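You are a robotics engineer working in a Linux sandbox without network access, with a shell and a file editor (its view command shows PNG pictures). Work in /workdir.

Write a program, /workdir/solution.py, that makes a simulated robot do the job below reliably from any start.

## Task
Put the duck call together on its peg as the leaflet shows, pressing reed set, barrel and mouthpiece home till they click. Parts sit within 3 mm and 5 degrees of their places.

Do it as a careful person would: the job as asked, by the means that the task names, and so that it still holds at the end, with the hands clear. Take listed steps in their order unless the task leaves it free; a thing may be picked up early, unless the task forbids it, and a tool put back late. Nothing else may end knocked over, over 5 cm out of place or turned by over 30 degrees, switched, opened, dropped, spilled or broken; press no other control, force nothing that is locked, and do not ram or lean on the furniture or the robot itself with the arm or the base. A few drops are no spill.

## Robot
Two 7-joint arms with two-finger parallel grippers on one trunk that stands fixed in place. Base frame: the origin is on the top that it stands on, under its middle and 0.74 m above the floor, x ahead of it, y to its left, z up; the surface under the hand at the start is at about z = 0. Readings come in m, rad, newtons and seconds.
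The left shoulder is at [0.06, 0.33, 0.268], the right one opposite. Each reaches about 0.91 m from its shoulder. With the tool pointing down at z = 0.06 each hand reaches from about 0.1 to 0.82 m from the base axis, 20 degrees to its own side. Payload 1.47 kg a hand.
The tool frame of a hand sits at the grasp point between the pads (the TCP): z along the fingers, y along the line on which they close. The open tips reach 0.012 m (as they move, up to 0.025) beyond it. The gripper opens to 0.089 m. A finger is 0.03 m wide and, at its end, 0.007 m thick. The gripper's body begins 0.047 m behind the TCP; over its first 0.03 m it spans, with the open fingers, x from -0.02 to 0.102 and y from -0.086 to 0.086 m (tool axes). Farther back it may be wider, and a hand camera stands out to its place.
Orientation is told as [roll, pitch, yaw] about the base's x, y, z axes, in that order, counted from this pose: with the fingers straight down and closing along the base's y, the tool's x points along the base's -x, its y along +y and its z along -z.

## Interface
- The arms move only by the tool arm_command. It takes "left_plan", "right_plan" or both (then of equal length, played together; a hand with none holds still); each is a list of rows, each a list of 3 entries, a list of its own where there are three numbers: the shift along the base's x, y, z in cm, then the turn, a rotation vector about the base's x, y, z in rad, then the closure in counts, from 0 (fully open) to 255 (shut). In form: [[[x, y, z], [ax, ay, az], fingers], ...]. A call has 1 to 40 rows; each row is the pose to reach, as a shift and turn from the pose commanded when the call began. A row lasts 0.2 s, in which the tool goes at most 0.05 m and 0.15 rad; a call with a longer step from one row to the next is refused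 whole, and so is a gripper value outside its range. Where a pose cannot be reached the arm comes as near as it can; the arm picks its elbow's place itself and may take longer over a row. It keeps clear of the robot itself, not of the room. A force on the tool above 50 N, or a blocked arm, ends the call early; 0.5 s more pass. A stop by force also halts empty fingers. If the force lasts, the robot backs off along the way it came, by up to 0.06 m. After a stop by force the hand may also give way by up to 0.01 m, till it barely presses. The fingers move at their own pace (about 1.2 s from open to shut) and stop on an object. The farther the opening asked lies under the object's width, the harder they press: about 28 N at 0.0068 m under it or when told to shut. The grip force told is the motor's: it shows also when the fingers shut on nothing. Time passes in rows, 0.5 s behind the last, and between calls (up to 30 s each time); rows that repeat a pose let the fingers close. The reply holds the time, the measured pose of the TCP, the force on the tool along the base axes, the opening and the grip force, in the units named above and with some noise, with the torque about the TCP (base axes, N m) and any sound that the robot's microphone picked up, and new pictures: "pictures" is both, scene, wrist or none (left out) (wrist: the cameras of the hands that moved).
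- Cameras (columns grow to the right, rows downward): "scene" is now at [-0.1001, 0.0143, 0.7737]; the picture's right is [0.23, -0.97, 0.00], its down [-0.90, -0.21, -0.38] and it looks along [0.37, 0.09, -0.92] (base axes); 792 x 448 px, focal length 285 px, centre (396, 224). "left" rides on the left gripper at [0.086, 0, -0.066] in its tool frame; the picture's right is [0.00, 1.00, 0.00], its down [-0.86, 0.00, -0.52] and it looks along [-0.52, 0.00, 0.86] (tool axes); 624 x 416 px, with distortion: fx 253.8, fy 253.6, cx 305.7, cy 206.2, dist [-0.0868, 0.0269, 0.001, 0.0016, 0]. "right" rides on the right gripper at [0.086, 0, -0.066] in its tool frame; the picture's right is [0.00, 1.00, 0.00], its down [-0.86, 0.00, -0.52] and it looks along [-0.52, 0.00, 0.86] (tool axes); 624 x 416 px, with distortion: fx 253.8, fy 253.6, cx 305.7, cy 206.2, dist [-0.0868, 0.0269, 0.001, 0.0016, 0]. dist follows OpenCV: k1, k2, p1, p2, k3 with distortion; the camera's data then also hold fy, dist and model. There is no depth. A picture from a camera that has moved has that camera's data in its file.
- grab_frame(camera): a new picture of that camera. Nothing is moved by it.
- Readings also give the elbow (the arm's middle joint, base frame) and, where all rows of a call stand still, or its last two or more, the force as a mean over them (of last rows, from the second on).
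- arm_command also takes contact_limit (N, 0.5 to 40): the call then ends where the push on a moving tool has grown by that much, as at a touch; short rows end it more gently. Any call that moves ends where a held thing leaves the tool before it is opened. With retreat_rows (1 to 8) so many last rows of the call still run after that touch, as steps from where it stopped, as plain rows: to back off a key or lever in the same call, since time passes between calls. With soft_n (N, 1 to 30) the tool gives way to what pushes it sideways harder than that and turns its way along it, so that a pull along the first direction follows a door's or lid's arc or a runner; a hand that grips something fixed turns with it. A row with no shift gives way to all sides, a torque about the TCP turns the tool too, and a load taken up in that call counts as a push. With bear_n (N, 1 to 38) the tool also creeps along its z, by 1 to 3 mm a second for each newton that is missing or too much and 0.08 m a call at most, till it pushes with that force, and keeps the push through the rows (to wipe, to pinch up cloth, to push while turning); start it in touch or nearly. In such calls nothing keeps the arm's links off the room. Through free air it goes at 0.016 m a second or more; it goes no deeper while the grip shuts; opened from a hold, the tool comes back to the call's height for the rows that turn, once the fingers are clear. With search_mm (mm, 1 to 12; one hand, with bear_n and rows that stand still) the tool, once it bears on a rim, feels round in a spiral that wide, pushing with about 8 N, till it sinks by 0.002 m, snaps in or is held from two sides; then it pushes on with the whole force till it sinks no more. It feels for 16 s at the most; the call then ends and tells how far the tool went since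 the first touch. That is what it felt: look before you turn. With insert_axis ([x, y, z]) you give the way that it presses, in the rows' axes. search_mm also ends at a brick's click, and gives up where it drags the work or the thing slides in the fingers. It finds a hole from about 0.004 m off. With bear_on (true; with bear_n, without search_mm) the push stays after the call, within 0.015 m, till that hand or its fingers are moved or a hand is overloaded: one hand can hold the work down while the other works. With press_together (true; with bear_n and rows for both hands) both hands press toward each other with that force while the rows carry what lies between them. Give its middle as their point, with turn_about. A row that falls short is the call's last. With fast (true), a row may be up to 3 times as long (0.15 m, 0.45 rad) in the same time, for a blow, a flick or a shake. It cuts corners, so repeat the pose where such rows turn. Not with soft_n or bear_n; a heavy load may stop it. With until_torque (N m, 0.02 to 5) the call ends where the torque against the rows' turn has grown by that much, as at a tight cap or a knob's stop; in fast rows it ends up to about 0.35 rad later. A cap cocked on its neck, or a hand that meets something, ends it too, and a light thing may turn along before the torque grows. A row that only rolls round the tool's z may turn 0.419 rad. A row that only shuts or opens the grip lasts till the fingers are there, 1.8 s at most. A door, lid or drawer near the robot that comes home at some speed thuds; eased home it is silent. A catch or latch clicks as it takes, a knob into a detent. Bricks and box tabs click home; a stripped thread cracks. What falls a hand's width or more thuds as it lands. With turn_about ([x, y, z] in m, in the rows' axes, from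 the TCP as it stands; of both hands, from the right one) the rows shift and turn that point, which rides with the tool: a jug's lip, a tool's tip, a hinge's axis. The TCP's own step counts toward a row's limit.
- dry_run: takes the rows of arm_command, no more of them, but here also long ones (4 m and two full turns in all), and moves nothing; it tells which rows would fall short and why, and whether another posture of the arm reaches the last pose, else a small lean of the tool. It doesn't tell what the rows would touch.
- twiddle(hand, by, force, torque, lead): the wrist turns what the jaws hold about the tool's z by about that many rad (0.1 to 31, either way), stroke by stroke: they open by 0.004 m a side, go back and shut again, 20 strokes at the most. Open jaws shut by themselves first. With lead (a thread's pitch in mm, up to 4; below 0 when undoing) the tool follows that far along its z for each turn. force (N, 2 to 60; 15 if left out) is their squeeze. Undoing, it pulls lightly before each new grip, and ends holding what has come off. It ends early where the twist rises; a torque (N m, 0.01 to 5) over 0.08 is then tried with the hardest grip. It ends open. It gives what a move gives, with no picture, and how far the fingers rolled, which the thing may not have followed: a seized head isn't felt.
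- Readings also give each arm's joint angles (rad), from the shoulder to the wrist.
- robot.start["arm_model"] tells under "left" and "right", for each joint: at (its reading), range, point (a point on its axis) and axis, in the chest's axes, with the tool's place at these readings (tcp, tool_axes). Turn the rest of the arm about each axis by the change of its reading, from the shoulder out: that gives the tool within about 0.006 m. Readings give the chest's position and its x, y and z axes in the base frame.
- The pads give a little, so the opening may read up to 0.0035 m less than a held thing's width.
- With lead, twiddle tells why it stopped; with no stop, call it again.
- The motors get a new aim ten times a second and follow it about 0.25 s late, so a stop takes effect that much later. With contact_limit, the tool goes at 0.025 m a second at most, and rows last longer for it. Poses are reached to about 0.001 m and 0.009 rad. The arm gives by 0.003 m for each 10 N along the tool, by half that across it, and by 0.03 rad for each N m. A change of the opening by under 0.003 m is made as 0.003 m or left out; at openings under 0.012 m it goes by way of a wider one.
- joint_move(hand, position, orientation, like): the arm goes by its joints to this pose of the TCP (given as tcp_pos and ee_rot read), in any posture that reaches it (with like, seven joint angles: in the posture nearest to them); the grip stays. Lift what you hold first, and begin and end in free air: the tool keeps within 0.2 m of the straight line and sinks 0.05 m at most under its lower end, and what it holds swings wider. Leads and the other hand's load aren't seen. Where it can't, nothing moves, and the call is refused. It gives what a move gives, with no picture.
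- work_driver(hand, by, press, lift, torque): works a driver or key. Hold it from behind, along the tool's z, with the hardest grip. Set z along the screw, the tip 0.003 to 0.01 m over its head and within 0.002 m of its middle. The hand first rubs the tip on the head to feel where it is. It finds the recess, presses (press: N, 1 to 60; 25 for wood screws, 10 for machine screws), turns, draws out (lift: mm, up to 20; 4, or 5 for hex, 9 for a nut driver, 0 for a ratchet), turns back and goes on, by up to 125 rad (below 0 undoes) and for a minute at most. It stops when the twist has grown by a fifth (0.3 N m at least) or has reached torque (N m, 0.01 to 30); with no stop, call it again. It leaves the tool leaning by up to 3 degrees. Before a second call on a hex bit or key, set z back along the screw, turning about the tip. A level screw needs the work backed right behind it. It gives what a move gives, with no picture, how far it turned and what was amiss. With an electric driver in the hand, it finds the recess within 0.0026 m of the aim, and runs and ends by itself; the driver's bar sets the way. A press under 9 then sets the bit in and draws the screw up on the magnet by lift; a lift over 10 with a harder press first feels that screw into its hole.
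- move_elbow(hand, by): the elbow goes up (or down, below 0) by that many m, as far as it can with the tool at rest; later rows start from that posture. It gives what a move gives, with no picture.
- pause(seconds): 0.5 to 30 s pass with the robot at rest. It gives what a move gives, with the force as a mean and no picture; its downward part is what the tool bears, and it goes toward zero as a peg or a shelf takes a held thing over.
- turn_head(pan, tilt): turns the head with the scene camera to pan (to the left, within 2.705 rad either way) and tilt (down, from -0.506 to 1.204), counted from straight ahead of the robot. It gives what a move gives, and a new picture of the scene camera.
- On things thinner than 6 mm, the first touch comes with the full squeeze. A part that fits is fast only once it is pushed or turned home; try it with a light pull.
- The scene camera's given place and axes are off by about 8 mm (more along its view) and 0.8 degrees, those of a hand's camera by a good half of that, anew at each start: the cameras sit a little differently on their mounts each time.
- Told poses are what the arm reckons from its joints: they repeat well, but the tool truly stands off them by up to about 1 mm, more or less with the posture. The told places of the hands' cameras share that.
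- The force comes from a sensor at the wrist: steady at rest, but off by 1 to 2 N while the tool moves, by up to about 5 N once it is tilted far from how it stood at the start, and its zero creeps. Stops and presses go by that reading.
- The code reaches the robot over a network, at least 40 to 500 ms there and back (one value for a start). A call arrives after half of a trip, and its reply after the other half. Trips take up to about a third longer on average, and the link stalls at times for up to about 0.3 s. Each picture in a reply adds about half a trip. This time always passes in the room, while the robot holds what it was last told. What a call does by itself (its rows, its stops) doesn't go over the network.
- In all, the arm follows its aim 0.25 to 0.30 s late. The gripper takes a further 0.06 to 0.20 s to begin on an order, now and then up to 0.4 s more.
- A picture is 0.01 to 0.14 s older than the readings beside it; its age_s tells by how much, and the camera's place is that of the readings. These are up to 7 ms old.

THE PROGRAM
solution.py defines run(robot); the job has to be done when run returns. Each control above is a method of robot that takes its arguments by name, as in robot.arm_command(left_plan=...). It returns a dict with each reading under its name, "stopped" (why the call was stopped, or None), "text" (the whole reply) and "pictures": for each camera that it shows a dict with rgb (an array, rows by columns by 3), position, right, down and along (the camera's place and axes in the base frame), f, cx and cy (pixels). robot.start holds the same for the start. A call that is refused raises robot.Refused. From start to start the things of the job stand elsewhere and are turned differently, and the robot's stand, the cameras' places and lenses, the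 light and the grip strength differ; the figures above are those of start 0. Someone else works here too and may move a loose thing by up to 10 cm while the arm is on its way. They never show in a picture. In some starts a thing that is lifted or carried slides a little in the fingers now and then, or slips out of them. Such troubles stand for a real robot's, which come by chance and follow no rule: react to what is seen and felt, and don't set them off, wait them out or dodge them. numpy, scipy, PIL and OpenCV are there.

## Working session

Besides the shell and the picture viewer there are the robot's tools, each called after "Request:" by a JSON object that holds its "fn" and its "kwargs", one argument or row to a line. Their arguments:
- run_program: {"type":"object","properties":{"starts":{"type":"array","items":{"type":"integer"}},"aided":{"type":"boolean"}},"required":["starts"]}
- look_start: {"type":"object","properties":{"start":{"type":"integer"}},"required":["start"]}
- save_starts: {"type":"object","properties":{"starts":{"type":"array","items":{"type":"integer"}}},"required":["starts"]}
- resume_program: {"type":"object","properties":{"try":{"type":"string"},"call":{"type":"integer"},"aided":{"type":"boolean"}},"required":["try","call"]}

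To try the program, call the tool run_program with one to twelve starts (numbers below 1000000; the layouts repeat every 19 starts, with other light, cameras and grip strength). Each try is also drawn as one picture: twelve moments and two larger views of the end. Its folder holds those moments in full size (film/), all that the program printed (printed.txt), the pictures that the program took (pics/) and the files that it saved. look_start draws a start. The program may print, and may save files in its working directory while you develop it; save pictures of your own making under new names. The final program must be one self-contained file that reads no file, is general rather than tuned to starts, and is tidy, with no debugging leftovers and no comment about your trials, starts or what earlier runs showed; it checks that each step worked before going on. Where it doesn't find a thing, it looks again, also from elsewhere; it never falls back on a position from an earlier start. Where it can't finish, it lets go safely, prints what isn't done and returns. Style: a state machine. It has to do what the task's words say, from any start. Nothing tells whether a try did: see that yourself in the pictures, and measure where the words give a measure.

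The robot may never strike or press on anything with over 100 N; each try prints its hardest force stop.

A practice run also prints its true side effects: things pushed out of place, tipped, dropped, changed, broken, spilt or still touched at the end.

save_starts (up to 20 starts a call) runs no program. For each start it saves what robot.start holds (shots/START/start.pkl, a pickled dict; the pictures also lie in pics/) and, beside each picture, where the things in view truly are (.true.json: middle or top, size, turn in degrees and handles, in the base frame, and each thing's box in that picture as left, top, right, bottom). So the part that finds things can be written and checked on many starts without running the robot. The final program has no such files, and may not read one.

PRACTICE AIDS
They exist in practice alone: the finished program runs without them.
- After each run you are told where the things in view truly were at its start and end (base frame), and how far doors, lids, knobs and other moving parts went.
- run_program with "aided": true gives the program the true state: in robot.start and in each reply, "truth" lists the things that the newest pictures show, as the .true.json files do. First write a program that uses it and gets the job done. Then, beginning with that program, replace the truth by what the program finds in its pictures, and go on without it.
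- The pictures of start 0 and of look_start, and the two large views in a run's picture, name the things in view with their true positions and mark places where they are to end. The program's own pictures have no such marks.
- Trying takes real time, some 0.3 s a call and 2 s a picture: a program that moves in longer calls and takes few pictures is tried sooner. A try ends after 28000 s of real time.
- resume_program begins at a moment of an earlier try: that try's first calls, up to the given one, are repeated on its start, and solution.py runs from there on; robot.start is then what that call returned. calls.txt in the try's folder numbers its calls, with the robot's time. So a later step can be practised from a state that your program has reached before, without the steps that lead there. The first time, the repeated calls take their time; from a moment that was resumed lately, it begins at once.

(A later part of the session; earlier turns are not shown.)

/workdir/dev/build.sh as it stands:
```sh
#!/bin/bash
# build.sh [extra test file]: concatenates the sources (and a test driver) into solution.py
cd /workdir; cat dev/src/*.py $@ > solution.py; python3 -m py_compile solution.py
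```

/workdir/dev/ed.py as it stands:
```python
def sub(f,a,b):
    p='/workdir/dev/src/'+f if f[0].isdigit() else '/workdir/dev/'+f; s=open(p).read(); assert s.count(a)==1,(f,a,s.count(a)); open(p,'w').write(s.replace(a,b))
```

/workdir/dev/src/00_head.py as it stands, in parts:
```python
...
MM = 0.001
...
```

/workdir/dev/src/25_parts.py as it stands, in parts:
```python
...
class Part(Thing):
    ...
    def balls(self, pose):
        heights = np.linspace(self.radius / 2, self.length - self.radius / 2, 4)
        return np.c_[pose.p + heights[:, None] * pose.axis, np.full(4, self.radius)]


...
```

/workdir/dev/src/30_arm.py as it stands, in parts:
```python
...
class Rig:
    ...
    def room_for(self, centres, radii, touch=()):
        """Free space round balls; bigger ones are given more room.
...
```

```bash
cd /workdir && cat dev/src/50_grasp* dev/src/60_scene* dev/src/65_hunt*
```

```text
# ---------------------------------------------------------------- ways to hold a part

PAD = 0.015         # half the width of a finger
KEEP_OFF = 0.007    # this near its axis, pads below a part's grip would land on the stack


class Grasp:
    """The tool's pose in a part's grasp frame, and the openings on the way in and when shut.

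    Grasps of one kind hold the part alike; with no kind, the part can only be set down again.
    """

    def __init__(self, tool, width, margin, cost, kind=None):
        self.tool, self.width, self.cost, self.kind = tool, width, cost, kind
        self.wide = min(width + 2 * margin, OPEN)


def grasp_frame(pose):
    """A part's frame; where the part lies, rolled so that x points up."""
    if abs(pose.axis[2]) > 0.8:
        return pose
    up = unit(Z - pose.axis[2] * pose.axis)
    return Pose(pose.p, np.c_[up, np.cross(pose.axis, up), pose.axis])


def across(slant, corner, flip, width):
    """A grasp across a part's axis, the hand slanting from its top end toward its x.

    corner: (x, z) of the corner of the pads that lies nearest to the part's lower end.
    """
    inward = -np.array((np.sin(slant), 0, np.cos(slant)))
    edge = np.array((-np.cos(slant), 0, np.sin(slant)))
    R = np.c_[flip * edge, np.cross(inward, flip * edge), inward]
    return Pose(np.insert(corner, 1, 0) + PAD * edge - tip_reach(width) * inward, R)


def grasps(part, pose):
    """The ways to take a part as it rests."""
    low, high = part.grip
    spins = [Pose(R=turn(Z * a)) for a in np.arange(16) * np.pi / 8]
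    over = Pose((0, 0, part.length), turn(X * np.pi))
    depth = min(pose(part.middle)[2] - 2 * MM, part.radius - 2 * MM, 13 * MM)
    found = []
    for flip in (1, -1):
        if pose.axis[2] > 0.8:
            for slant in np.array((0, 12, 24, 36, 48, 60)[flip < 0:]) * DEG:
                tool = across(slant, (min(PAD, 2 * MM / np.tan(slant + 1e-6)), low), flip, part.width)
                found += [(spin @ tool, part.width, 5 * slant, (slant, flip)) for spin in spins]
        elif pose.axis[2] < -0.8:
            for slant, x in ((45 * DEG, 8 * MM), (55 * DEG, 4 * MM)):
                tool = across(slant, (x, part.length - 0.02), flip, 2 * part.radius)
                found += [(over @ spin @ tool, 2 * part.radius, 0, None) for spin in spins]
        else:
            for slant in np.array((90, 80, 75, 65, 55, 45)) * DEG:
                x = 2 * PAD * np.cos(slant) - depth
                z = low - max(x - KEEP_OFF, 0) * np.tan(slant)
                contact = high - z - max(x * np.tan(slant), -x / np.tan(slant))
                if contact > 3 * MM:
                    found.append((across(slant, (x, z), flip, part.width), part.width,
                                  2 * max(1 - contact / 0.011, 0), (slant, flip)))
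            for slant in np.array((90, 65, 45)) * DEG:
                for share in (0.3, 0.5, 0.7):
                    corner = (2 * PAD * np.cos(slant) - depth, share * part.length - 0.018)
                    tool = across(slant, corner, flip, 2 * part.radius)
                    found += [(end @ tool, 2 * part.radius, 1 + 5 * abs(share - 0.5) + np.cos(slant), None)
                              for end in (Pose(), over)]
            for lean in (0, 0.3, -0.3, 0.6, -0.6, 0.9, -0.9):
                R = turn(Z * lean) @ np.c_[flip * Y, -flip * Z, -X]
                tips = part.middle - (depth - PAD * abs(np.sin(lean))) * X
                found.append((Pose(tips - tip_reach(part.length) * R[:, 2], R), part.length,
                              3 * abs(lean), None))
    return [Grasp(tool, width, margin, cost + extra, kind) for tool, width, cost, kind in found
            for margin, extra in ((0.011, 0), (0.004, 1.0))]


# ---------------------------------------------------------------- what is where

BALL = unit(np.array([p for p in np.indices((3, 3, 3)).reshape(3, -1).T - 1 if p.any()], float))


def viewpoint(target, distance, tilt, heading, mount):
    """The tool's pose for its camera to look at a target, tilted from straight down."""
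    R = turn(Z * heading) @ turn(Y * (angle_between(mount.axis, Z) - tilt)) @ DOWN
    return Pose(target - distance * R @ mount.axis - R @ mount.p, R)


class Scene:
    """The places of the things on the bench, kept up with the hands' cameras."""

    SURE = 0.42     # the least score at which a thing counts as found

    def __init__(self, rig):
        self.rig, self.room = rig, Room()
        self.places = {}        # fixtures and loose parts
        self.stack = {}         # parts on the peg
        self.doubted = []       # spots where what looked like a part came to nothing
        self.publish()

    @property
    def peg(self):
        return self.places[BLOCK].p * (1, 1, 0)

    def over_peg(self, pose):
        return np.linalg.norm((pose.p - self.peg)[:2]) < 0.01

    def put_on_stack(self, part, pose=None):
        self.stack[part] = pose or Pose(self.peg + part.seat * Z)
        self.publish()

    def doubt(self, part):
        self.doubted.append(self.places.pop(part)(part.middle))
        self.publish()

    def publish(self):
        """Tells the arms what is in their way."""
        obstacles = {thing.name: thing.shapes(pose) for thing, pose in self.places.items()}
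        obstacles["room"] = [self.room]
        if BLOCK in self.places:
            obstacles["stack"] = [Drum(self.peg, self.peg + PEG_TOP * Z, 0.006)] + [
                shape for part, pose in self.stack.items() for shape in part.shapes(pose)]
        self.rig.obstacles = obstacles

    def robot_pieces(self):
        pieces = [shape.corners() for shape in MAST + COLUMNS]
        for arm in self.rig.arms.values():
            centres, radii = arm.model.balls(arm.q[None], np.zeros((0, 4)))
            pieces += [centre + radius * BALL for centre, radius in zip(centres[0, :12], radii)]
        return pieces

    def look(self, arm, depth=2.0):
        """A picture from the hand at rest. Of the robot, what is nearer than depth hides things."""
        self.rig.call("pause", seconds=0.5)
        picture = self.rig.robot.grab_frame(camera=arm.hand)["pictures"][arm.hand]
        view = View(picture, arm.pose, arm.opening, arm.mount)
        view.study([piece for piece in self.robot_pieces()
                    if np.linalg.norm(piece - view.camera.p, axis=1).min() < depth])
        return view

    def in_sight(self, eye, thing, pose):
        """The share of a thing that nothing known hides from the eye."""
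        spots = pose(thing.middle + np.outer((-0.45, 0, 0.45), thing.size * Z))
        rays = np.linspace(eye, spots, 40)[:-2]
        shapes = MAST + COLUMNS + [shape for name, shapes in self.rig.obstacles.items()
                                   if name not in (thing.name, "room") for shape in shapes]
        return np.mean(np.min([shape.distance(rays) for shape in shapes], (0, 1)) > 0.003)

    def level_at(self, point):
        """The height of what a thing at this point would rest on; None where none is looked for."""
        if not (-0.07 < point[0] < 0.75 and abs(point[1]) < 0.7):
            return None
        if any(np.linalg.norm(point - spot) < 0.04 for spot in self.doubted):
            return None
        on_block = BLOCK in self.places and BLOCK.shapes(self.places[BLOCK])[0].distance(point) < 0
        return BLOCK_TOP if on_block else 0.0

    def vacant(self, thing, pose):
        """Whether a thing could be there without lying in another one."""
        others = {**self.places, **self.stack}
        middle, least = pose(thing.middle), 0.3 * thing.size.min()
        return all(shape.distance(middle) > least for other, place in others.items() if other is not thing
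                   for shape in other.shapes(place))

    def allow_for(self, views, but=None):
        known = {thing: pose for thing, pose in {**self.places, **self.stack}.items() if thing is not but}
        for view in views:
            view.cover(known)

    def place(self, thing, pose):
        if thing is BAND and pose.axis[2] < 0:      # its two ends are alike
            pose = pose @ Pose((0, 0, BAND.length), turn(X * np.pi))
        self.places[thing] = pose

    def update(self, views, things, closely=None):
        """Brings the things' places up to date; one that is gone and not seen elsewhere has none.

        Of the thing to be looked at closely, it is also asked anew which way round it rests.
        """
        for thing in [thing for thing in things if thing in self.places]:
            self.allow_for(views, but=thing)
            pose = self.places[thing]
            if any(overlap(thing, pose, view)[2] > 0.55 for view in views):
                pose, score = fit_resting(thing, pose, views)
                if thing is closely:
                    other = find(thing, views, lambda p: self.level_at(p)
                                 if np.linalg.norm((p - pose(thing.middle))[:2]) < 0.05 else None, self.vacant)
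                    pose, score = other if other[1] > score + 0.02 else (pose, score)
                if score > self.SURE + 0.08:
                    self.place(thing, pose)
                elif thing is closely:
                    self.doubt(thing)
                else:
                    del self.places[thing]
        missing = [thing for thing in things if thing not in self.places]
        while missing:
            self.allow_for(views)
            found = [(*find(thing, views, self.level_at, self.vacant), thing) for thing in missing]
            missing, taken = [], []
            for pose, score, thing in sorted(found, key=lambda f: -f[1]):
                if score < self.SURE:
                    break
                if any(np.linalg.norm(pose(thing.middle) - middle) < 0.03 for middle in taken):
                    missing.append(thing)
                    continue
                self.place(thing, pose)
                taken.append(pose(thing.middle))
        self.publish()

    def fit_on_stack(self, part, views):
        """The pose at or over its seat that best matches a part in the pictures, and how well."""
        shown, top = REED_HEAD if part is REED else part, part.seat + part.length
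        taller = [np.maximum(pose(piece), (-1, -1, top)) for other, pose in self.stack.items()
                  for piece in other.pieces if other is not part and pose(piece)[:, 2].max() > top]
        for view in views:
            view.hidden = view.robot | (view.paint(taller) > 0)

        def colour_match(pose):
            return np.mean([overlap(shown, pose, view)[0] for view in views])

        poses = [Pose(self.peg + (part.seat + rise) * Z, turn(Z * yaw))
                 for rise in np.arange(0, part.clear - part.seat + 0.002, 0.003)[:9]
                 for yaw in (HEADINGS if part is REED else (0,))]
        spread, reaches = (0.0007, 0.0007, 0.003, 0.02, 0.02, 0.3), np.array((2, 1, 1, 1)) * MM
        fits = [fit(shown, pose, views, Pose(pose.p), spread, reaches)
                for pose in sorted(poses, key=colour_match)[-6:]]
        return max(((pose, colour_match(pose) * (0.4 + 0.6 * support)) for pose, support in fits),
                   key=lambda f: f[1])

    def carve(self, views):
        known = [pose(piece) for thing, pose in {**self.places, **self.stack}.items()
                 for piece in thing.pieces]
        self.room.carve(views, known + [shape.corners() for shape in MAST[:3] + COLUMNS])

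    def free_spots(self, near):
        """A few places on the bench with room all round, the handiest first."""
        spots = np.mgrid[0.14:0.42:0.02, -0.26:0.27:0.02, 0.02:0.03:1].reshape(3, -1).T
        room = self.rig.room_for(spots, np.zeros(len(spots)), ("bench",))
        room = np.minimum(room, self.rig.room_for(spots + 0.08 * Z, np.zeros(len(spots)), ("bench",)) - 0.03)
        merit = np.minimum(room, 0.08) - 0.05 * np.linalg.norm(spots - near, axis=1)
        chosen = []
        for spot in spots[np.argsort(-merit)]:
            if len(chosen) < 3 and all(np.linalg.norm(spot - other) > 0.08 for other in chosen):
                chosen.append(spot)
        return chosen


# ---------------------------------------------------------------- feeling for a fit

class Hunt:
    """The odds of where a part's fit lies round the spot aimed at, learnt from touches that miss."""

    def __init__(self, part):
        self.rim = part.rim
        self.spots = np.mgrid[-24:25, -24:25].transpose(1, 2, 0) * 0.25 * MM
        self.odds = (1 + (self.spots ** 2).sum(2) / (1.5 * MM) ** 2) ** -2

    def missed(self, at, lever, on_top):
        """With its axis at a spot, the part bore at a lever from it: on the top, or on a chamfer."""
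        way = self.spots - at + 1e-9
        wrong = np.linalg.norm(lever - self.rim * unit(way), axis=2) / (6 * MM)
        apart = ramp(np.linalg.norm(way, axis=2), *np.array((0.7, 1.7) if on_top else (0.1, 0.7)) * MM)
        self.odds = ndimage.gaussian_filter(self.odds * apart * (0.03 + np.exp(-wrong ** 2 / 2)), 0.7)

    def likeliest(self):
        return self.spots.reshape(-1, 2)[ndimage.gaussian_filter(self.odds, 1.5).argmax()]
```

```bash
cd /workdir && cat dev/src/70_job*; cat dev/x_log.py
```

```text
# ---------------------------------------------------------------- the job

ON_STACK = ("stack", BLOCK.name)
# Where a hand's camera surveys from (ahead, to the hand's own side, up), and its tilt.
SURVEY = [((0.25, 0.48, 0.45), 0), ((0.58, 0.15, 0.46), 28 * DEG), ((0.25, 0.10, 0.43), 0)]
FURTHER = [((0.36, 0.0, 0.43), 0), ((0.12, 0.14, 0.43), 0), ((0.36, 0.3, 0.43), 0),
           ((0.6, 0.35, 0.45), 0), ((-0.05, 0.17, 0.45), 0), ((-0.15, 0.5, 0.45), 0)]


class Job:
    """The state machine: each state is a method that returns the next one."""

    MOST_STEPS, MOST_SETBACKS = 150, 12

    def __init__(self, robot):
        self.rig = Rig(robot)
        self.scene = Scene(self.rig)
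        self.arm = self.rig.arms["left"]
        self.home = []          # the parts that are home and checked
        self.grasp = None
        self.held = None        # the held part's pose in the tool frame
        self.width = 0.0        # the opening at which it was taken
        self.seat = None        # the tool's pose with the held part home
        self.clicked = False
        self.turned = False     # whether the reed set is turned as on the leaflet
        self.setbacks = self.misses = self.presses = self.turns = 0

    @property
    def part(self):
        return PARTS[len(self.home)]

    @property
    def loose(self):
        return [part for part in PARTS if part not in self.scene.stack]

    def run(self):
        state = self.survey
        for _ in range(self.MOST_STEPS):
            try:
                state = state()
            except (Setback, self.rig.robot.Refused) as trouble:
                print(f"{state.__name__}: {trouble}")
                self.setbacks += 1
                state = self.recover if self.setbacks < self.MOST_SETBACKS else None
            if state is None:
                break
        self.leave()

    # -- states

    def survey(self):
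        """Finds the cameras' mounts, the things on the bench and the free space over it."""
        views = []
        for arm in self.rig.arms.values():
            self.use(arm)
            own = [view for eye, tilt in SURVEY for view in self.overlook(arm.own_side(eye), tilt)]
            arm.mount = own and calibrate(own) or NOMINAL_MOUNT
            if arm.mount is NOMINAL_MOUNT:
                raise Setback(f"the {arm.hand} camera could not be calibrated")
            for view in own:
                view.mount = arm.mount
                view.study(view.in_the_way)
            views += own
        self.scene.update(views, (BLOCK, SOCKET))
        if BLOCK not in self.scene.places:
            raise Setback("the peg block was not found")
        self.scene.update(views, self.loose)
        self.scene.carve(views)
        return self.sight_peg

    def sight_peg(self):
        """Measures the peg's place closely, from opposite sides with each hand."""
        views, pose = [], self.scene.places[BLOCK]
        for arm in (self.arm, self.arm.other):
            self.use(arm)
            for heading in (0.5 * np.pi, -0.5 * np.pi):
                self.look_from([viewpoint(pose((0, 0, 0.03)), 0.19, 20 * DEG, heading + off, arm.mount)
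                                for off in (0, 0.3, -0.3)])
                views.append(self.scene.look(arm))
        self.scene.update(views, [BLOCK, SOCKET] + self.loose)
        if BLOCK not in self.scene.places:
            raise Setback("the peg block was not seen again")
        return self.seek

    def seek(self):
        """Looks over the bench, from ever more places, till the next part has been seen."""
        views = []
        for eye, tilt in [SURVEY[2]] + FURTHER + SURVEY[:2]:
            for arm in (self.arm, self.arm.other):
                if self.part not in self.scene.places:
                    self.use(arm)
                    views = views[-2:] + self.overlook(arm.own_side(eye), tilt)
                    self.scene.update(views, self.loose)
                    self.scene.carve(views[-1:])
        if self.part in self.scene.places:
            return self.approach
        self.scene.doubted.clear()
        self.scene.put_on_stack(self.part)      # the one place that is left
        return self.check

    def approach(self):
        """Chooses a hand and a grasp, goes over the part and makes sure that it is still there."""
        part = self.part
        pose = self.scene.places[part]
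        plan = self.plan_grasp(part, pose)
        if plan is None:
            return self.inspect
        arm, self.grasp, q, way = plan
        self.use(arm)
        arm.grip(self.grasp.wide)
        if not arm.begin(q, way):
            return self.approach
        self.scene.update([self.scene.look(arm, 0.2)], self.loose, closely=part)
        if part not in self.scene.places:
            return self.seek
        return self.pick if self.same_place(pose, self.scene.places[part], 4 * MM) else self.approach

    def inspect(self):
        """Looks from close by at a part that cannot be taken, and at the room round it."""
        part, places = self.part, self.scene.places
        x, y, _ = places[part](part.middle)
        self.use(self.rig.arms["left" if y > 0 else "right"])
        views = [view for dx, dy in ((0, 0), (0.12, 0), (0, 0.12), (0, -0.12))
                 for view in self.overlook((x + dx, y + dy, 0.33))]
        self.scene.update(views, self.loose, closely=part)
        self.scene.carve(views)
        if part in places and self.plan_grasp(part, places[part]) is None:
            self.scene.doubt(part)
            raise Setback(f"no way to take the {part.name} was found")
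        return self.seek

    def pick(self):
        """Lowers the open fingers round the part, looks once more, grips and lifts."""
        arm, part, grasp, hover = self.arm, self.part, self.grasp, self.arm.pose
        pose = self.scene.places[part]
        tool = grasp_frame(pose) @ grasp.tool
        way, fine = arm.follow(arm.q[None], [tool])
        if not fine[0] or arm.gap(way[:, 0], touch=("bench", part.name)).min() < -1.5 * MM:
            arm.failed.append(arm.q)
            return self.approach
        arm.settle(tool, step=0.004, contact_limit=7)
        view = self.scene.look(arm, 0.1)
        self.scene.allow_for([view], but=part)
        seen, score = fit_resting(part, pose, [view])
        if score < 0.3 or not self.same_place(pose, seen, 3 * MM):
            self.misses += 1
            arm.settle(hover)
            if self.misses % 4 == 0:
                self.scene.doubt(part)
            self.scene.update([self.scene.look(arm, 0.2)], self.loose)
            return self.seek
        arm.grip(0)
        held, self.width = arm.pose.inverse() @ seen, arm.opening
        del self.scene.places[part]
        self.scene.publish()
        if abs(self.width - grasp.width) > (4 if grasp.kind else 7) * MM:
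            arm.grip(grasp.wide)
            raise Setback(f"the fingers did not shut on the {part.name}")
        self.scene.doubted.clear()
        self.held = self.squared(held)
        arm.load = part.balls(self.held)
        arm.settle(hover)
        self.check_grip()
        return self.carry if grasp.kind else self.set_down

    def carry(self):
        """Takes the part over the stack."""
        ways = self.ways_home(self.held)
        chosen = self.arm.reach(ways, touch=ON_STACK)
        self.check_grip()
        if chosen is None:
            return self.set_down
        self.seat = ways[chosen][-1]
        return self.fit_on

    def fit_on(self):
        """Feels the part into its place, presses it if it has to click, and lets go."""
        arm, part, seat = self.arm, self.part, self.seat
        above, hunt, clicks = arm.pose, Hunt(part), self.rig.clicks
        top = part.clear - part.seat        # how far over its seat it meets the top of the stack
        arm.glide(seat.shifted((top + 2 * MM) * Z), step=0.005, contact_limit=4)
        for _ in range(12):
            rise = max(arm.pose.p[2] - seat.p[2], top) + 2.5 * MM
            arm.settle(seat.shifted(np.r_[hunt.likeliest(), rise]), step=0.005)
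            self.check_grip()
            arm.tare()
            self.feel_down(seat.p[2] - 1.5 * MM, 1.8 if part in (BAND, MOUTHPIECE) else 3.5)    # these tip easily
            self.check_grip()
            off = arm.pose.p - seat.p
            if off[2] < part.inside:
                break
            torque = arm.torque - np.cross(arm.pose.R @ self.held.p, arm.force)
            hunt.missed(off[:2], np.cross(Z, torque)[:2] / max(arm.force[2], 2), off[2] > top - 1.5 * MM)
        else:
            arm.settle(above)
            return self.set_down
        self.feel_down(seat.p[2] - 3 * MM, 17 if part.clicks else 3.5)
        self.clicked = self.rig.clicks > clicks
        self.ease_off()
        self.let_go(self.grasp.wide)
        self.scene.put_on_stack(part)
        arm.settle(arm.pose.shifted(self.headroom(part) * Z))
        self.presses = 0
        return self.check

    def check(self):
        """Looks whether the part is on the stack and down in its place."""
        part = self.part
        pose = self.see_on_stack(part)
        if pose is None:
            del self.scene.stack[part]
            self.scene.publish()
            raise Setback(f"the {part.name} is not on the stack")
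        self.scene.put_on_stack(part, pose)
        home = self.clicked and self.is_down(part, pose, 2) if part.clicks else self.is_down(part, pose)
        if not home or part in (BARREL, MOUTHPIECE) and not self.presses:       # these can click askew
            return self.press
        self.home.append(part)
        self.clicked, self.misses, self.presses = False, 0, 0
        return self.align if part is REED else self.seek if self.loose else None

    def press(self):
        """Presses the part home and square from above with the shut fingertips."""
        arm, part = self.arm, self.part
        self.presses += 1
        if self.presses > 2 or part is BAND:
            self.scene.places[part] = self.scene.stack.pop(part)
            self.scene.publish()
            return self.approach
        top = self.scene.stack[part]((0, 0, part.length))
        arm.grip(0)
        tools = [Pose(top + tip_reach(0) * Z, turn(Z * heading) @ DOWN) for heading in HEADINGS]
        chosen = arm.reach([[tool.shifted(0.025 * Z), tool] for tool in tools], touch=ON_STACK)
        if chosen is None:
            raise Setback("the top of the stack could not be reached")
        above, clicks = arm.pose, self.rig.clicks
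        arm.glide(tools[chosen].shifted(5 * MM * Z), step=0.005, contact_limit=5)
        level = part.seat + part.length + tip_reach(0)
        arm.tare()
        for _ in range(2):      # a click ends the first push
            self.feel_down(level - 4 * MM, 22 if part.clicks else 5)
        self.clicked |= self.rig.clicks > clicks or abs(arm.pose.p[2] - level) < 2 * MM
        self.ease_off()
        arm.settle(above)
        return self.check

    def align(self):
        """Turns the reed set till its reed faces the robot square to the block, as on the leaflet."""
        arm, stack = self.arm, self.scene.stack
        facing = heading_of(stack[REED].R[:, 0])
        views = [self.view_of_top(REED, 28 * DEG, facing + side * np.array((0.35, 0.15, 0.6)))
                 for side in (-1, 1)]
        pose, score = self.scene.fit_on_stack(REED, views)
        self.turns += 1
        if score < 0.3:
            raise Setback("the reed set was not seen on the stack")
        stack[REED] = pose
        toward = self.scene.places[BLOCK].R[:, 0]
        error = wrap(heading_of(toward * -np.sign(toward[0])) - heading_of(pose.R[:, 0]))
        self.turned = abs(error) < 4 * DEG
        if abs(error) < 2 * DEG or self.turns > 5:
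            return self.seek
        if abs(wrap(heading_of(pose.R[:, 0]) - facing)) > 0.5:      # it is measured from its round side
            return self.align
        wide = REED.width + 0.016
        arm.grip(wide)
        at = self.scene.peg + (REED.seat + 0.02 + tip_reach(REED.width)) * Z
        for stroke in (error, error / 2, error / 4):
            ways = [[Pose(at + rise * Z, turn(Z * (heading + share * stroke)) @ DOWN)
                     for rise, share in ((0.055, 0), (0, 0), (0, 0.5), (0, 1), (0.055, 1))]
                    for heading in HEADINGS]
            chosen = arm.reach(ways, touch=ON_STACK)
            if chosen is not None:
                break
        else:
            raise Setback("the reed set could not be reached from above")
        arm.settle(ways[chosen][1], step=0.004, contact_limit=6)
        arm.grip(0)
        for tool in ways[chosen][2:4]:
            arm.settle(tool)
        arm.grip(wide)
        stack[REED] = pose.turned(Z * stroke, pose.p)
        arm.settle(ways[chosen][4])
        return self.align

    def set_down(self):
        """Puts the part on a free spot, upright if it can be, to be taken anew."""
        arm, part, held = self.arm, self.part, self.held
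        axis, across_axis = held.axis, np.cross(held.axis, Y)
        ups = [(axis, 0.0)] if part.stands and abs(axis[1]) < 0.5 else []
        ups += [(-Z, 1.0)] if abs(axis[1]) > 0.5 else [(s * unit(across_axis), 1.0) for s in (-1, 1)]
        ways, costs = [], []
        for rank, spot in enumerate(self.scene.free_spots(arm.pose.p)):
            for up, cost in ups:
                for heading in HEADINGS:
                    R = turn(Z * heading) @ swing(up, Z)
                    tool = resting(part, R @ held.R, *spot[:2], 0.0) @ held.inverse()
                    if up[2] < 0.2 and tool(hand_balls(self.width)[:, :3])[:, 2].min() > 2 * MM:
                        ways.append([tool.shifted(0.05 * Z), tool])
                        costs.append(cost + 0.3 * rank + 0.3 * arm.random.random())
        chosen = arm.reach(ways, costs, touch=("bench",)) if ways else None
        self.check_grip()
        if chosen is None:
            raise Setback(f"no place to set the {part.name} down was found")
        self.lower_and_release(ways[chosen][1].p[2] - 0.02)
        self.scene.update([self.scene.look(arm, 0.2)], self.loose)
        return self.seek

    def recover(self):
        """Gets the hand into free air and takes the job up from what is known."""
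        arm, scene = self.arm, self.scene
        self.rig.call("pause", seconds=2)
        self.width = arm.opening
        if self.held is not None and arm.opening < 0.005:
            if scene.over_peg(arm.pose @ self.held):
                scene.put_on_stack(self.part)
            self.let_go(self.grasp.wide)
        elif self.held is None and arm.closure == 255:
            arm.grip(min(arm.opening + 0.016, OPEN))
        raised = arm.pose.shifted(0.05 * Z)
        if arm.gap(arm.q)[0] < 0.015 and arm.can_glide(raised):
            arm.glide(raised, step=0.005, contact_limit=15)
        if self.held is not None:
            return self.set_down
        if BLOCK not in scene.places:
            return self.survey
        if self.part in scene.stack:
            return self.check
        return self.align if self.part is BARREL and not self.turned and self.turns < 6 else self.seek

    def leave(self):
        """Lets go of anything held, takes the hands away and tells what is not done."""
        try:
            if self.held is not None:
                self.lower_and_release(0.02)
            for arm in (self.arm, self.arm.other):
                arm.park()
        except (Setback, self.rig.robot.Refused) as trouble:
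            print(f"leave: {trouble}")
        undone = [f"the {part.name} is not home" for part in PARTS if part not in self.home]
        undone += [] if self.turned else ["the reed set is not turned as on the leaflet"]
        print("Not done: " + "; ".join(undone) if undone else "The duck call is together.")

    # -- planning

    def headroom(self, part):
        return part.length - part.grip[0] + 0.025

    def ways_home(self, held):
        part = self.part
        seats = [Pose(self.scene.peg + part.seat * Z, turn(Z * heading)) @ held.inverse()
                 for heading in HEADINGS]
        rise = max(part.clear - part.seat + 0.025, self.headroom(part))
        return [[seat.shifted(rise * Z), seat] for seat in seats]

    def plan_grasp(self, part, pose):
        """The best (arm, grasp, posture over the part, way down), given the way home with it."""
        frame, stacked = grasp_frame(pose), self.scene.over_peg(pose)
        touch = ("bench", part.name) + (ON_STACK if stacked else ())
        rise = 0.025 + (self.headroom(part) if abs(pose.axis[2]) > 0.8 else 0.025)
        by_opening = {}
        for grasp in grasps(part, pose):
            tool, balls = frame @ grasp.tool, hand_balls(grasp.wide)
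            hovers = [tool.shifted(rise * Z), tool.shifted(-0.07 * tool.axis)][:1 if stacked else 2]
            for hover in hovers:
                way = np.linspace(hover(balls[:, :3]), tool(balls[:, :3]), 4)
                if self.rig.room_for(way, balls[:, 3], touch).min() > 0:
                    sight = min(self.scene.in_sight(t(NOMINAL_MOUNT.p), part, pose) for t in (tool, hover))
                    grasp.cost += 4 * (1 - sight) + min(self.misses, 4) * self.arm.random.random()
                    if sight > 0.5:
                        by_opening.setdefault(grasp.wide, []).append((grasp, [hover, tool]))
                    break
        options = []
        for wide, group in by_opening.items():
            group = sorted(group, key=lambda g: g[0].cost)[:48]
            for arm in self.rig.arms.values():
                options += [(cost + group[i][0].cost, arm, *group[i], q) for cost, i, q in
                            arm.options([way for _, way in group], hand_balls(wide), touch, True)]
        onward, best = {}, (np.inf, None)
        for cost, arm, grasp, way, q in sorted(options, key=lambda option: option[0]):
            if cost > best[0]:
                break
            if grasp.kind and (arm, grasp.kind) not in onward:
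                held = grasp.tool.inverse()
                carried = np.vstack([hand_balls(grasp.width + 0.01), part.balls(held)])
                homes = arm.options(self.ways_home(held), carried, ON_STACK + (part.name,), True)
                onward[arm, grasp.kind] = 0.5 * homes[0][0] if homes else 9.0
            cost += onward.get((arm, grasp.kind), 8.0)
            best = (cost, (arm, grasp, q, way)) if cost < best[0] else best
        return best[1]

    @staticmethod
    def same_place(a, b, within):
        return np.linalg.norm(a.p - b.p) < within and angle_between(a.axis, b.axis) < 0.12

    def squared(self, held):
        """A part's pose in the tool frame after the pads have centred it and turned it square."""
        middle = held((0, 0, self.part.grip.mean() if self.grasp.kind else self.part.length / 2))
        axis = held.axis * ((0, 1, 0) if abs(held.axis[1]) > 0.7 else (1, 0, 1))
        return held.turned(turn_of(swing(held.axis, axis)), middle).shifted(-middle[1] * Y)

    # -- looking

    def overlook(self, eye, tilt=0):
        """Looks down from a point; returns the picture in a list, or none if it is out of reach."""
        arm = self.arm
        headings = (np.pi,) if tilt else np.arange(-3, 5) * np.pi / 4
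        ways = [[viewpoint(eye, 0.0, tilt, heading, arm.mount)] for heading in headings]
        if arm.reach(ways, np.abs(headings)) is None:
            return []
        arm.grip(OPEN)
        return [self.scene.look(arm)]

    def look_from(self, tools):
        if self.arm.reach([[tool] for tool in tools]) is None:
            raise Setback("a viewpoint could not be reached")

    def view_of_top(self, part, tilt, headings):
        """A close picture of a part's place on the stack."""
        arm, top = self.arm, self.scene.peg + (part.seat + part.length) * Z
        arm.grip(OPEN)
        self.look_from([viewpoint(top, 0.15, tilt, heading, arm.mount) for heading in headings])
        return self.scene.look(arm, 0.0)

    def see_on_stack(self, part):
        """The part's pose on the stack, or None. Unless plainly home, it is seen from more sides."""
        views, headings = [], HEADINGS
        while len(views) < 3:
            views.append(self.view_of_top(part, 45 * DEG, headings))
            pose, score = self.scene.fit_on_stack(part, views)
            if score > 0.5 and self.is_down(part, pose):
                break
            headings = headings[np.abs(wrap(headings - heading_of(views[-1].camera.axis))) > 0.8]
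        return pose if score > 0.3 else None

    @staticmethod
    def is_down(part, pose, leeway=1):
        return (pose.p[2] - part.seat < leeway * 2.5 * MM
                and angle_between(pose.axis, Z) < leeway * 4 * DEG)

    # -- handling

    def use(self, arm):
        """Makes an arm the working one, with the other out of its way."""
        self.arm = arm.other
        if not arm.other.park():
            arm.park()
            if not arm.other.park():
                raise Setback(f"the {arm.other.hand} arm could not be moved out of the way")
        self.arm = arm

    def check_grip(self):
        if abs(self.arm.opening - self.width) > 3 * MM:
            raise Setback(f"the {self.part.name} slipped in or out of the fingers")

    def feel_down(self, lowest, most):
        """Goes straight down, giving way sideways, till a click, the lowest height for the tool,
        or a standstill under the most force."""
        arm, clicks, stalled = self.arm, self.rig.clicks, 0
        for _ in range(70):
            here = arm.pose
            if self.rig.clicks > clicks or here.p[2] < lowest + 0.5 * MM or stalled > 1:
                return
            if arm.force[2] < 0.8:
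                arm.glide(here.shifted((lowest - here.p[2]) * Z), step=MM, contact_limit=2.5)
                arm.nudge((0, 0, 0))
            yielding = np.clip(arm.force[:2] * 0.13, -0.6, 0.6)
            arm.nudge(np.r_[yielding, -0.8 * (arm.force[2] < most)] * MM)
            stuck = arm.force[2] > most and here.p[2] - arm.pose.p[2] < 0.2 * MM
            stalled = stalled + 1 if stuck else 0

    def ease_off(self):
        """Takes the load off the tool, so that it does not spring when the fingers open."""
        for _ in range(5):
            if np.linalg.norm(self.arm.force) > 1.5:
                self.arm.nudge(self.arm.force * (0.12, 0.12, 0.18) * MM)

    def let_go(self, opening):
        self.arm.grip(opening)
        self.held, self.arm.load = None, np.zeros((0, 4))

    def lower_and_release(self, lowest):
        arm = self.arm
        arm.tare()
        self.feel_down(lowest, 2)
        self.ease_off()
        self.let_go(min(max(arm.opening, self.width) + 0.02, OPEN))
        arm.settle(arm.pose.shifted(0.07 * Z))


def run(robot):
    Job(robot).run()


# ---- development hooks
import pickle, time
np.set_printoptions(precision=1,suppress=True,linewidth=200)
TN={'insert':'call insert','reed set':'reed set','barrel':'call barrel','band':'brass band','mouthpiece':'mouthpiece'}
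LOG=[]; FULL=[]; CTX={'state':None,'truth':None}
def note(*a): FULL.append(' '.join(str(x) for x in a))
def true_pose(part,T):
    t=[t for t in T or [] if t['name']==TN[part.name]]
    if not t: return None
    t=t[0]; a=(t['yaw']-90)*DEG; k=t['tilt']*DEG
    ax=np.array([np.cos(a)*np.sin(k),np.sin(a)*np.sin(k),np.cos(k)])
    if part is REED: ax[:2]*=-1
    return Pose(np.array(t['centre'])-ax*part.length/2,swing(Z,ax))
def perr(part,P):
    T=true_pose(part,CTX['truth'])
    if T is None or P is None: return '-'
    return f'd{(P(part.middle)-T((0,0,part.length/2)))*1e3} {angle_between(P.axis,T.axis)/DEG:.0f}deg'
class Spy:
    def __init__(s,r): s.r=r; s.start=r.start; s.Refused=r.Refused
    def __getattr__(s,n):
        def f(**k):
            try: rep=getattr(s.r,n)(**k)
            except s.r.Refused as e: note('   REFUSED',n,str(e)[:150],k.get('hand'),np.round(k.get('like',0),2).tolist()); raise
            if n=='grab_frame': CTX['truth']=rep.get('truth'); CTX['pic']=rep['pictures'][k['camera']]
            if rep.get('heard'): note('   heard',rep['heard'])
            if rep.get('stopped') and 'as much as was asked' not in rep['stopped']: note('   STOP',n,rep['stopped'][:150])
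            if n=='dry_run' and 'fall short' in rep['text']: note('   DRY',rep['text'][:130],np.round(CTX['job'].arm.q,2).tolist())
            return rep
        return f
def wrap_(cls,name,after=None,before=None):
    f=getattr(cls,name)
    def g(self,*a,**k):
        if before: before(self,*a)
        r=f(self,*a,**k)
        if after: after(self,r,*a)
        return r
    g.__name__=name; setattr(cls,name,g)
def on_look(sc,v,arm,*a):
    J=CTX['job']; pic={k:CTX['pic'][k] for k in('f','fy','cx','cy','dist')}; pic['png']=cv2.imencode('.png',CTX['pic']['rgb'])[1]
    pp=lambda P:None if P is None else (P.p,P.R)
    LOG.append(dict(tag=CTX['state'],part=J.part.name if len(J.home)<5 else None,hand=arm.hand,pic=pic,pose=pp(arm.pose),w=arm.opening,mount=pp(arm.mount),truth=CTX['truth'],held=pp(J.held),q={h:a.q for h,a in sc.rig.arms.items()},way=v.in_the_way,t=sc.rig.reading['time_s'],places={k.name:pp(p) for k,p in sc.places.items()},stack={k.name:pp(p) for k,p in sc.stack.items()}))
    if J.held is not None: note('   pic',len(LOG)-1,'held err',perr(J.part,arm.pose@J.held),'w',round(arm.opening*1e3,1))
    else: note('   pic',len(LOG)-1)
def on_state(name):
    def b(J):
        CTX['state']=name; note(f"[{J.rig.reading['time_s']:.0f}s cpu{time.process_time():.0f}] {name}",J.part.name if len(J.home)<5 else '',J.arm.hand)
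    return b
def on_update(sc,r,views,things,*a):
    out=[]
    for t in things:
        P=sc.places.get(t)
        if t in CTX and CTX[t] is P: continue
        CTX[t]=P; out.append(f"{t.name[:4]} {(P(t.middle)*1e3).round(0 if t in PARTS else 1)} z{P.axis[2]:.1f} {perr(t,P) if t in PARTS else ''}" if P else t.name[:4]+' ?')
    note('   update',' | '.join(out))
def on_nudge(arm,r,shift):
    J=CTX['job']
    if CTX['state']=='press': note('     push',np.array(shift)*1e3,'at',(arm.pose.p-J.scene.peg-(J.part.seat+J.part.length+tip_reach(0))*Z)*1e3,'F',arm.force)
    elif J.seat is not None: note('     nudge',np.array(shift)*1e3,'at',(arm.pose.p-J.seat.p)*1e3,'F',arm.force,'T',arm.torque*1e3)
for n in [n for n in 'survey sight_peg seek approach pick carry fit_on check press align set_down recover leave inspect'.split() if hasattr(Job,n)]: wrap_(Job,n,before=on_state(n))
wrap_(Scene,'look',on_look); wrap_(Scene,'update',on_update); wrap_(Arm,'nudge',on_nudge)
wrap_(Scene,'fit_on_stack',lambda sc,r,part,*a:note('   on stack',f'{(r[0].p-sc.peg-part.seat*Z)*1e3} tilt {angle_between(r[0].axis,Z)/DEG:.1f} yaw {heading_of(r[0].R[:,0])/DEG:.1f}',round(r[1],2),perr(part,r[0]),[(t['centre'],t['yaw'],t['tilt']) for t in CTX['truth'] or [] if t['name']==TN[part.name]]))
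wrap_(Job,'pick',before=lambda J:note('   grasp',J.grasp.kind and (round(J.grasp.kind[0]/DEG),J.grasp.kind[1]),'wide',round(J.grasp.wide*1e3),'cost',round(J.grasp.cost,1)))
wrap_(Job,'fit_on',before=lambda J:J.scene.look(J.arm,0.0))
wrap_(Hunt,'missed',lambda h,r,at,lever,top:note('   missed at',at*1e3,'lever',lever*1e3,top,'next',h.likeliest()*1e3))
_print=print
def print(*a): note('!!',*a); _print(*a)
def run(robot):
    J=CTX['job']=Job(Spy(robot))
    try: J.run()
    finally:
        pickle.dump(dict(log=LOG,full=np.packbits(J.scene.room.full)),open('log.pkl','wb')); open('full.txt','w').write('\n'.join(FULL)+'\n')
```

```bash
cd /workdir/dev && cat t30.py && cat ed.py && cat t25.py | head -50
```

```text
from data import *
D=loadrun('027_start25'); J=job_at('027_start25',38,D); sc=J.scene; P=sc.places[MOUTHPIECE]; part=MOUTHPIECE
for d in ((0,0),(-0.01,0),(0.01,0),(0,-0.015),(-0.02,-0.01),(0.02,-0.01)):
  Q=P.shifted((*d,0)); sc.places[MOUTHPIECE]=Q; sc.publish(); touch=('bench',part.name); pl=J.plan_grasp(MOUTHPIECE,Q); print(d,pl and (pl[0].hand,np.round(pl[1].kind,2),pl[1].wide,round(pl[1].cost,1)))
  if pl: continue
  rows=[]
  for g in grasps(part,Q):
    tool=grasp_frame(Q)@g.tool; b=hand_balls(g.wide); hover=tool.shifted(-0.07*tool.axis)
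    rows.append((J.rig.room_for(np.linspace(hover(b[:,:3]),tool(b[:,:3]),4),b[:,3],touch).min(),g,tool,hover,b))
  for r,g,tool,hover,b in sorted(rows,key=lambda r:-r[0])[:3]:
    print(f'  {r*1e3:.1f}',round(g.kind[0]/DEG),g.kind[1],round(heading_of(tool.R[:,0])/DEG),round(g.wide*1e3))
    for a in J.rig.arms.values():
        _,q=a.postures([tool])
        if not len(q): print('     no ik'); continue
        gp=a.gap(q,b,touch,True); k=gp.argmax(); c,rr=a.model.balls(q[k:k+1],b); ro=J.rig.room_for(c[0,4:],rr[4:],touch); print('     ',a.hand,len(q),round(gp[k]*1e3,1),round(ro.min()*1e3,1),ro.argmin()+4,c[0,ro.argmin()+4],np.round(q[k],1))
def sub(f,a,b):
    p='/workdir/dev/src/'+f if f[0].isdigit() else '/workdir/dev/'+f; s=open(p).read(); assert s.count(a)==1,(f,a,s.count(a)); open(p,'w').write(s.replace(a,b))
from data import *
import time
part=ALL[sys.argv[1]]; run=sys.argv[2]; D=loadrun(run); J=job_at(run,12,D); sc=J.scene; rng=np.random.default_rng(int(sys.argv[3]))
k=PARTS.index(part); J.home=list(PARTS[:k]); sc.stack={p:Pose(sc.peg+p.seat*Z) for p in J.home}
base={t:p for t,p in sc.places.items() if t in(BLOCK,SOCKET)}; res=[]
while len(res)<int(sys.argv[4]):
    x,y=rng.uniform(-0.02,0.46),rng.uniform(-0.4,0.42)
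    P=resting(part,turn(Z*rng.uniform(0,7))@part.rests[int(sys.argv[5]) if len(sys.argv)>5 else 0],x,y,0); sc.places=dict(base); sc.publish()
    b=part.balls(P); d=min(min(s.distance(b[:,:3]).min() for s in MAST+COLUMNS),min(s.distance(b[:,:3]).min() for v in J.rig.obstacles.values() for s in v))-part.radius
    if d<0 or d>0.05: continue
    sc.places[part]=P; sc.publish(); t0=time.time(); pl=J.plan_grasp(part,P)
    res.append((P,0 if pl is None else 1 if pl[1].kind is None else 2,d))
h=(sc.room.full.reshape(Room.SHAPE)).sum(2); im=cv2.resize(np.dstack([np.uint8(255-h*6)]*3),None,fx=10,fy=10,interpolation=cv2.INTER_NEAREST)
px=lambda p:(int((p[1]+0.905)*1000),int((p[0]+0.305)*1000))
for s in MAST[:3]+COLUMNS+[q for t,p in base.items() for q in t.shapes(p)]: cv2.polylines(im,[cv2.convexHull(np.int32([px(c) for c in s.corners()]))],True,(0,0,0))
for P,r,d in res:
    c=((255,0,0),(255,160,0),(0,160,0))[r]; cv2.line(im,px(P.p),px(P((0,0,part.length))),c,3); cv2.circle(im,px(P.p),5,c,-1)
cv2.imwrite(f'/workdir/view/b_{part.name[:4]}.png',im[220:820,450:1400,::-1]); print(part.name,np.bincount([r[1] for r in res]))
```

```bash
cd /workdir/dev && python3 - <<'E'
from ed import sub
sub('70_job.py','''                if self.rig.room_for(way, balls[:, 3], touch).min() > 0:
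''','''                if (self.rig.room_for(way, balls[:, 3], touch).min() > 0
                        and self.rig.room_for(way[0], balls[:, 3]).min() > 4 * MM):
''')
E
cd /workdir && sh dev/build.sh dev/x_log.py && cd dev && time python3 t30.py
```

```text
(0, 0) ('right', array([0.84, 1.  ]), np.float64(0.0404), np.float64(5.2))
(-0.01, 0) ('right', array([0.84, 1.  ]), np.float64(0.0544), np.float64(4.2))
(0.01, 0) ('right', array([1.05, 1.  ]), np.float64(0.0404), np.float64(6.2))
(0, -0.015) ('left', array([ 0.63, -1.  ]), np.float64(0.0544), np.float64(3.1))
(-0.02, -0.01) ('right', array([ 0.63, -1.  ]), np.float64(0.0404), np.float64(4.1))
(0.02, -0.01) None
  -2.0 60 1 -62 40
      left 7 -33.2 -33.2 8 [-0.121  0.142  0.248] [-0.6 -1.2  2.6  3.1  0.6 -1.3  1.1]
      right 8 -2.6 -2.0 26 [0.162 0.015 0.017] [ 1.5  0.7  0.1  1.8 -0.4  1.6  3. ]
  -3.2 48 1 -62 40
      left 10 -8.8 -6.2 13 [0.088 0.232 0.162] [-0.6 -0.9  2.4  3.1  0.2 -1.1  1. ]
      right 9 -7.2 -3.2 26 [0.163 0.013 0.016] [ 2.   0.6 -0.4  2.  -0.2  1.3  2.7]
  -3.3 60 1 73 40
      left 9 -7.3 -7.3 14 [ 0.069 -0.23   0.161] [ 0.9  1.   0.8  1.7 -0.7  1.9 -3. ]
      right 2 -82.0 -82.0 5 [-0.193 -0.18   0.22 ] [-0.4 -1.6  2.4  3.   0.3 -1.6  1.5]
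real	0m5.800s
user	0m5.827s
sys	0m0.131s
```

Request:
{"fn": "run_program", "kwargs": {
  "starts": [44,40,22,45],
  "aided": true
}}

```text
start 44: the program ran to its end; ended at 766 s after 525 calls; force stops 0; side effects: none; picture: runs/028_start44/film.png
truly, at the start (base frame, m): call insert middle [0.161, 0.129, 0.032], turned 133.0 degrees; brass band middle [0.215, -0.111, 0.006], turned 164.0 degrees; reed set middle [0.058, 0.088, 0.008], turned 156.0 degrees; call barrel middle [0.271, 0.252, 0.016], turned -89.0 degrees; mouthpiece middle [0.118, 0.017, 0.014], turned 110.0 degrees; leaflet middle [0.458, -0.018, 0.133], turned -78.0 degrees; leaflet middle [0.489, 0.61, 0.133], turned -90.0 degrees
truly, at the end (base frame, m): call insert middle [0.2, 0.01, 0.05], turned -132.0 degrees; brass band middle [0.2, 0.01, 0.12], turned 161.0 degrees; reed set middle [0.2, 0.01, 0.096], turned -91.0 degrees; call barrel middle [0.2, 0.01, 0.1], turned -152.0 degrees; mouthpiece middle [0.2, 0.01, 0.14], turned 41.0 degrees; pump cover middle [0.22, 0.61, 0.139], turned -90.0 degrees; leaflet middle [0.489, 0.61, 0.133], turned -90.0 degrees; leaflet middle [0.14, -0.761, 0.133], turned 0.0 degrees; scrap tray middle [0.27, 0.81, 0.011], turned -90.0 degrees
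The duck call is together.

start 40: the program ran to its end; ended at 788 s after 580 calls; force stops 0; side effects: none; picture: runs/028_start40/film.png
truly, at the start (base frame, m): call insert middle [0.289, -0.114, 0.032], turned -78.0 degrees; brass band middle [0.186, 0.124, 0.006], turned 25.0 degrees; reed set middle [0.259, 0.109, 0.008], turned 175.0 degrees; call barrel middle [0.367, -0.171, 0.016], turned 53.0 degrees; mouthpiece middle [0.382, 0.243, 0.014], turned 164.0 degrees; leaflet middle [0.539, -0.079, 0.133], turned -86.0 degrees; new impeller middle [0.23, 0.39, 0.012], turned -90.0 degrees; pump cover middle [0.27, 0.56, 0.139], turned -90.0 degrees; leaflet middle [0.539, 0.56, 0.133], turned -90.0 degrees
truly, at the end (base frame, m): call insert middle [0.25, -0.04, 0.05], turned 85.0 degrees; brass band middle [0.249, -0.041, 0.12], turned 20.0 degrees; call barrel middle [0.25, -0.04, 0.1], turned 53.0 degrees; mouthpiece middle [0.25, -0.04, 0.14], turned 106.0 degrees; pump cover middle [0.27, 0.56, 0.139], turned -90.0 degrees; leaflet middle [0.19, -0.811, 0.133], turned 0.0 degrees; scrap tray middle [0.32, 0.76, 0.011], turned -90.0 degrees; leaflet middle [0.539, 0.56, 0.133], turned -90.0 degrees
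carry: a move was stopped: stopped (right hand): the held thing left the tool; the commanded pose is now the measured one
pick: a move was stopped: stopped in row 4 (right hand): the held thing left the tool; the commanded pose is now the measured one
pick: a move was stopped: stopped in row 4 (right hand): the held thing left the tool; the commanded pose is now the measured one
The duck call is together.

start 22: the program ran to its end; ended at 671 s after 489 calls; force stops 0; side effects: none; picture: runs/028_start22/film.png
truly, at the start (base frame, m): call insert middle [0.106, -0.091, 0.032], turned 5.0 degrees; brass band middle [0.306, 0.079, 0.006], turned -165.0 degrees; reed set middle [0.258, -0.023, 0.008], turned -163.0 degrees; call barrel middle [0.105, 0.129, 0.016], turned -63.0 degrees; mouthpiece middle [0.204, 0.174, 0.014], turned 22.0 degrees; leaflet middle [0.479, 0.136, 0.133], turned -101.0 degrees; new impeller middle [0.18, 0.49, 0.012], turned -90.0 degrees; pump cover middle [0.22, 0.66, 0.139], turned -90.0 degrees
truly, at the end (base frame, m): call insert middle [0.2, 0.06, 0.05], turned -75.0 degrees; brass band middle [0.2, 0.059, 0.12], turned -143.0 degrees; reed set middle [0.2, 0.06, 0.096], turned -92.0 degrees; call barrel middle [0.2, 0.06, 0.1], turned -150.0 degrees; mouthpiece middle [0.2, 0.06, 0.14], turned -17.0 degrees; pump cover middle [0.22, 0.66, 0.139], turned -90.0 degrees; leaflet middle [0.489, 0.66, 0.133], turned -90.0 degrees; leaflet middle [0.14, -0.711, 0.133], turned 0.0 degrees; scrap tray middle [0.27, 0.86, 0.011], turned -90.0 degrees
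The duck call is together.

start 45: the program ran to its end; ended at 631 s after 471 calls; force stops 0; side effects: none; picture: runs/028_start45/film.png
truly, at the start (base frame, m): call insert middle [0.152, -0.013, 0.032], turned 42.0 degrees; brass band middle [0.069, -0.077, 0.006], turned -145.0 degrees; reed set middle [0.294, -0.123, 0.008], turned -128.0 degrees; call barrel middle [0.379, -0.072, 0.016], turned -144.0 degrees; mouthpiece middle [0.193, -0.149, 0.014], turned -16.0 degrees; leaflet middle [0.558, -0.064, 0.133], turned -84.0 degrees
truly, at the end (base frame, m): call insert middle [0.25, -0.04, 0.05], turned -54.0 degrees; brass band middle [0.25, -0.04, 0.12], turned -123.0 degrees; call barrel middle [0.25, -0.04, 0.1], turned 30.0 degrees; mouthpiece middle [0.25, -0.04, 0.14], turned 12.0 degrees; pump cover middle [0.27, 0.56, 0.139], turned -90.0 degrees; leaflet middle [0.19, -0.811, 0.133], turned 0.0 degrees; scrap tray middle [0.32, 0.76, 0.011], turned -90.0 degrees; leaflet middle [0.539, 0.56, 0.133], turned -90.0 degrees
The duck call is together.
```

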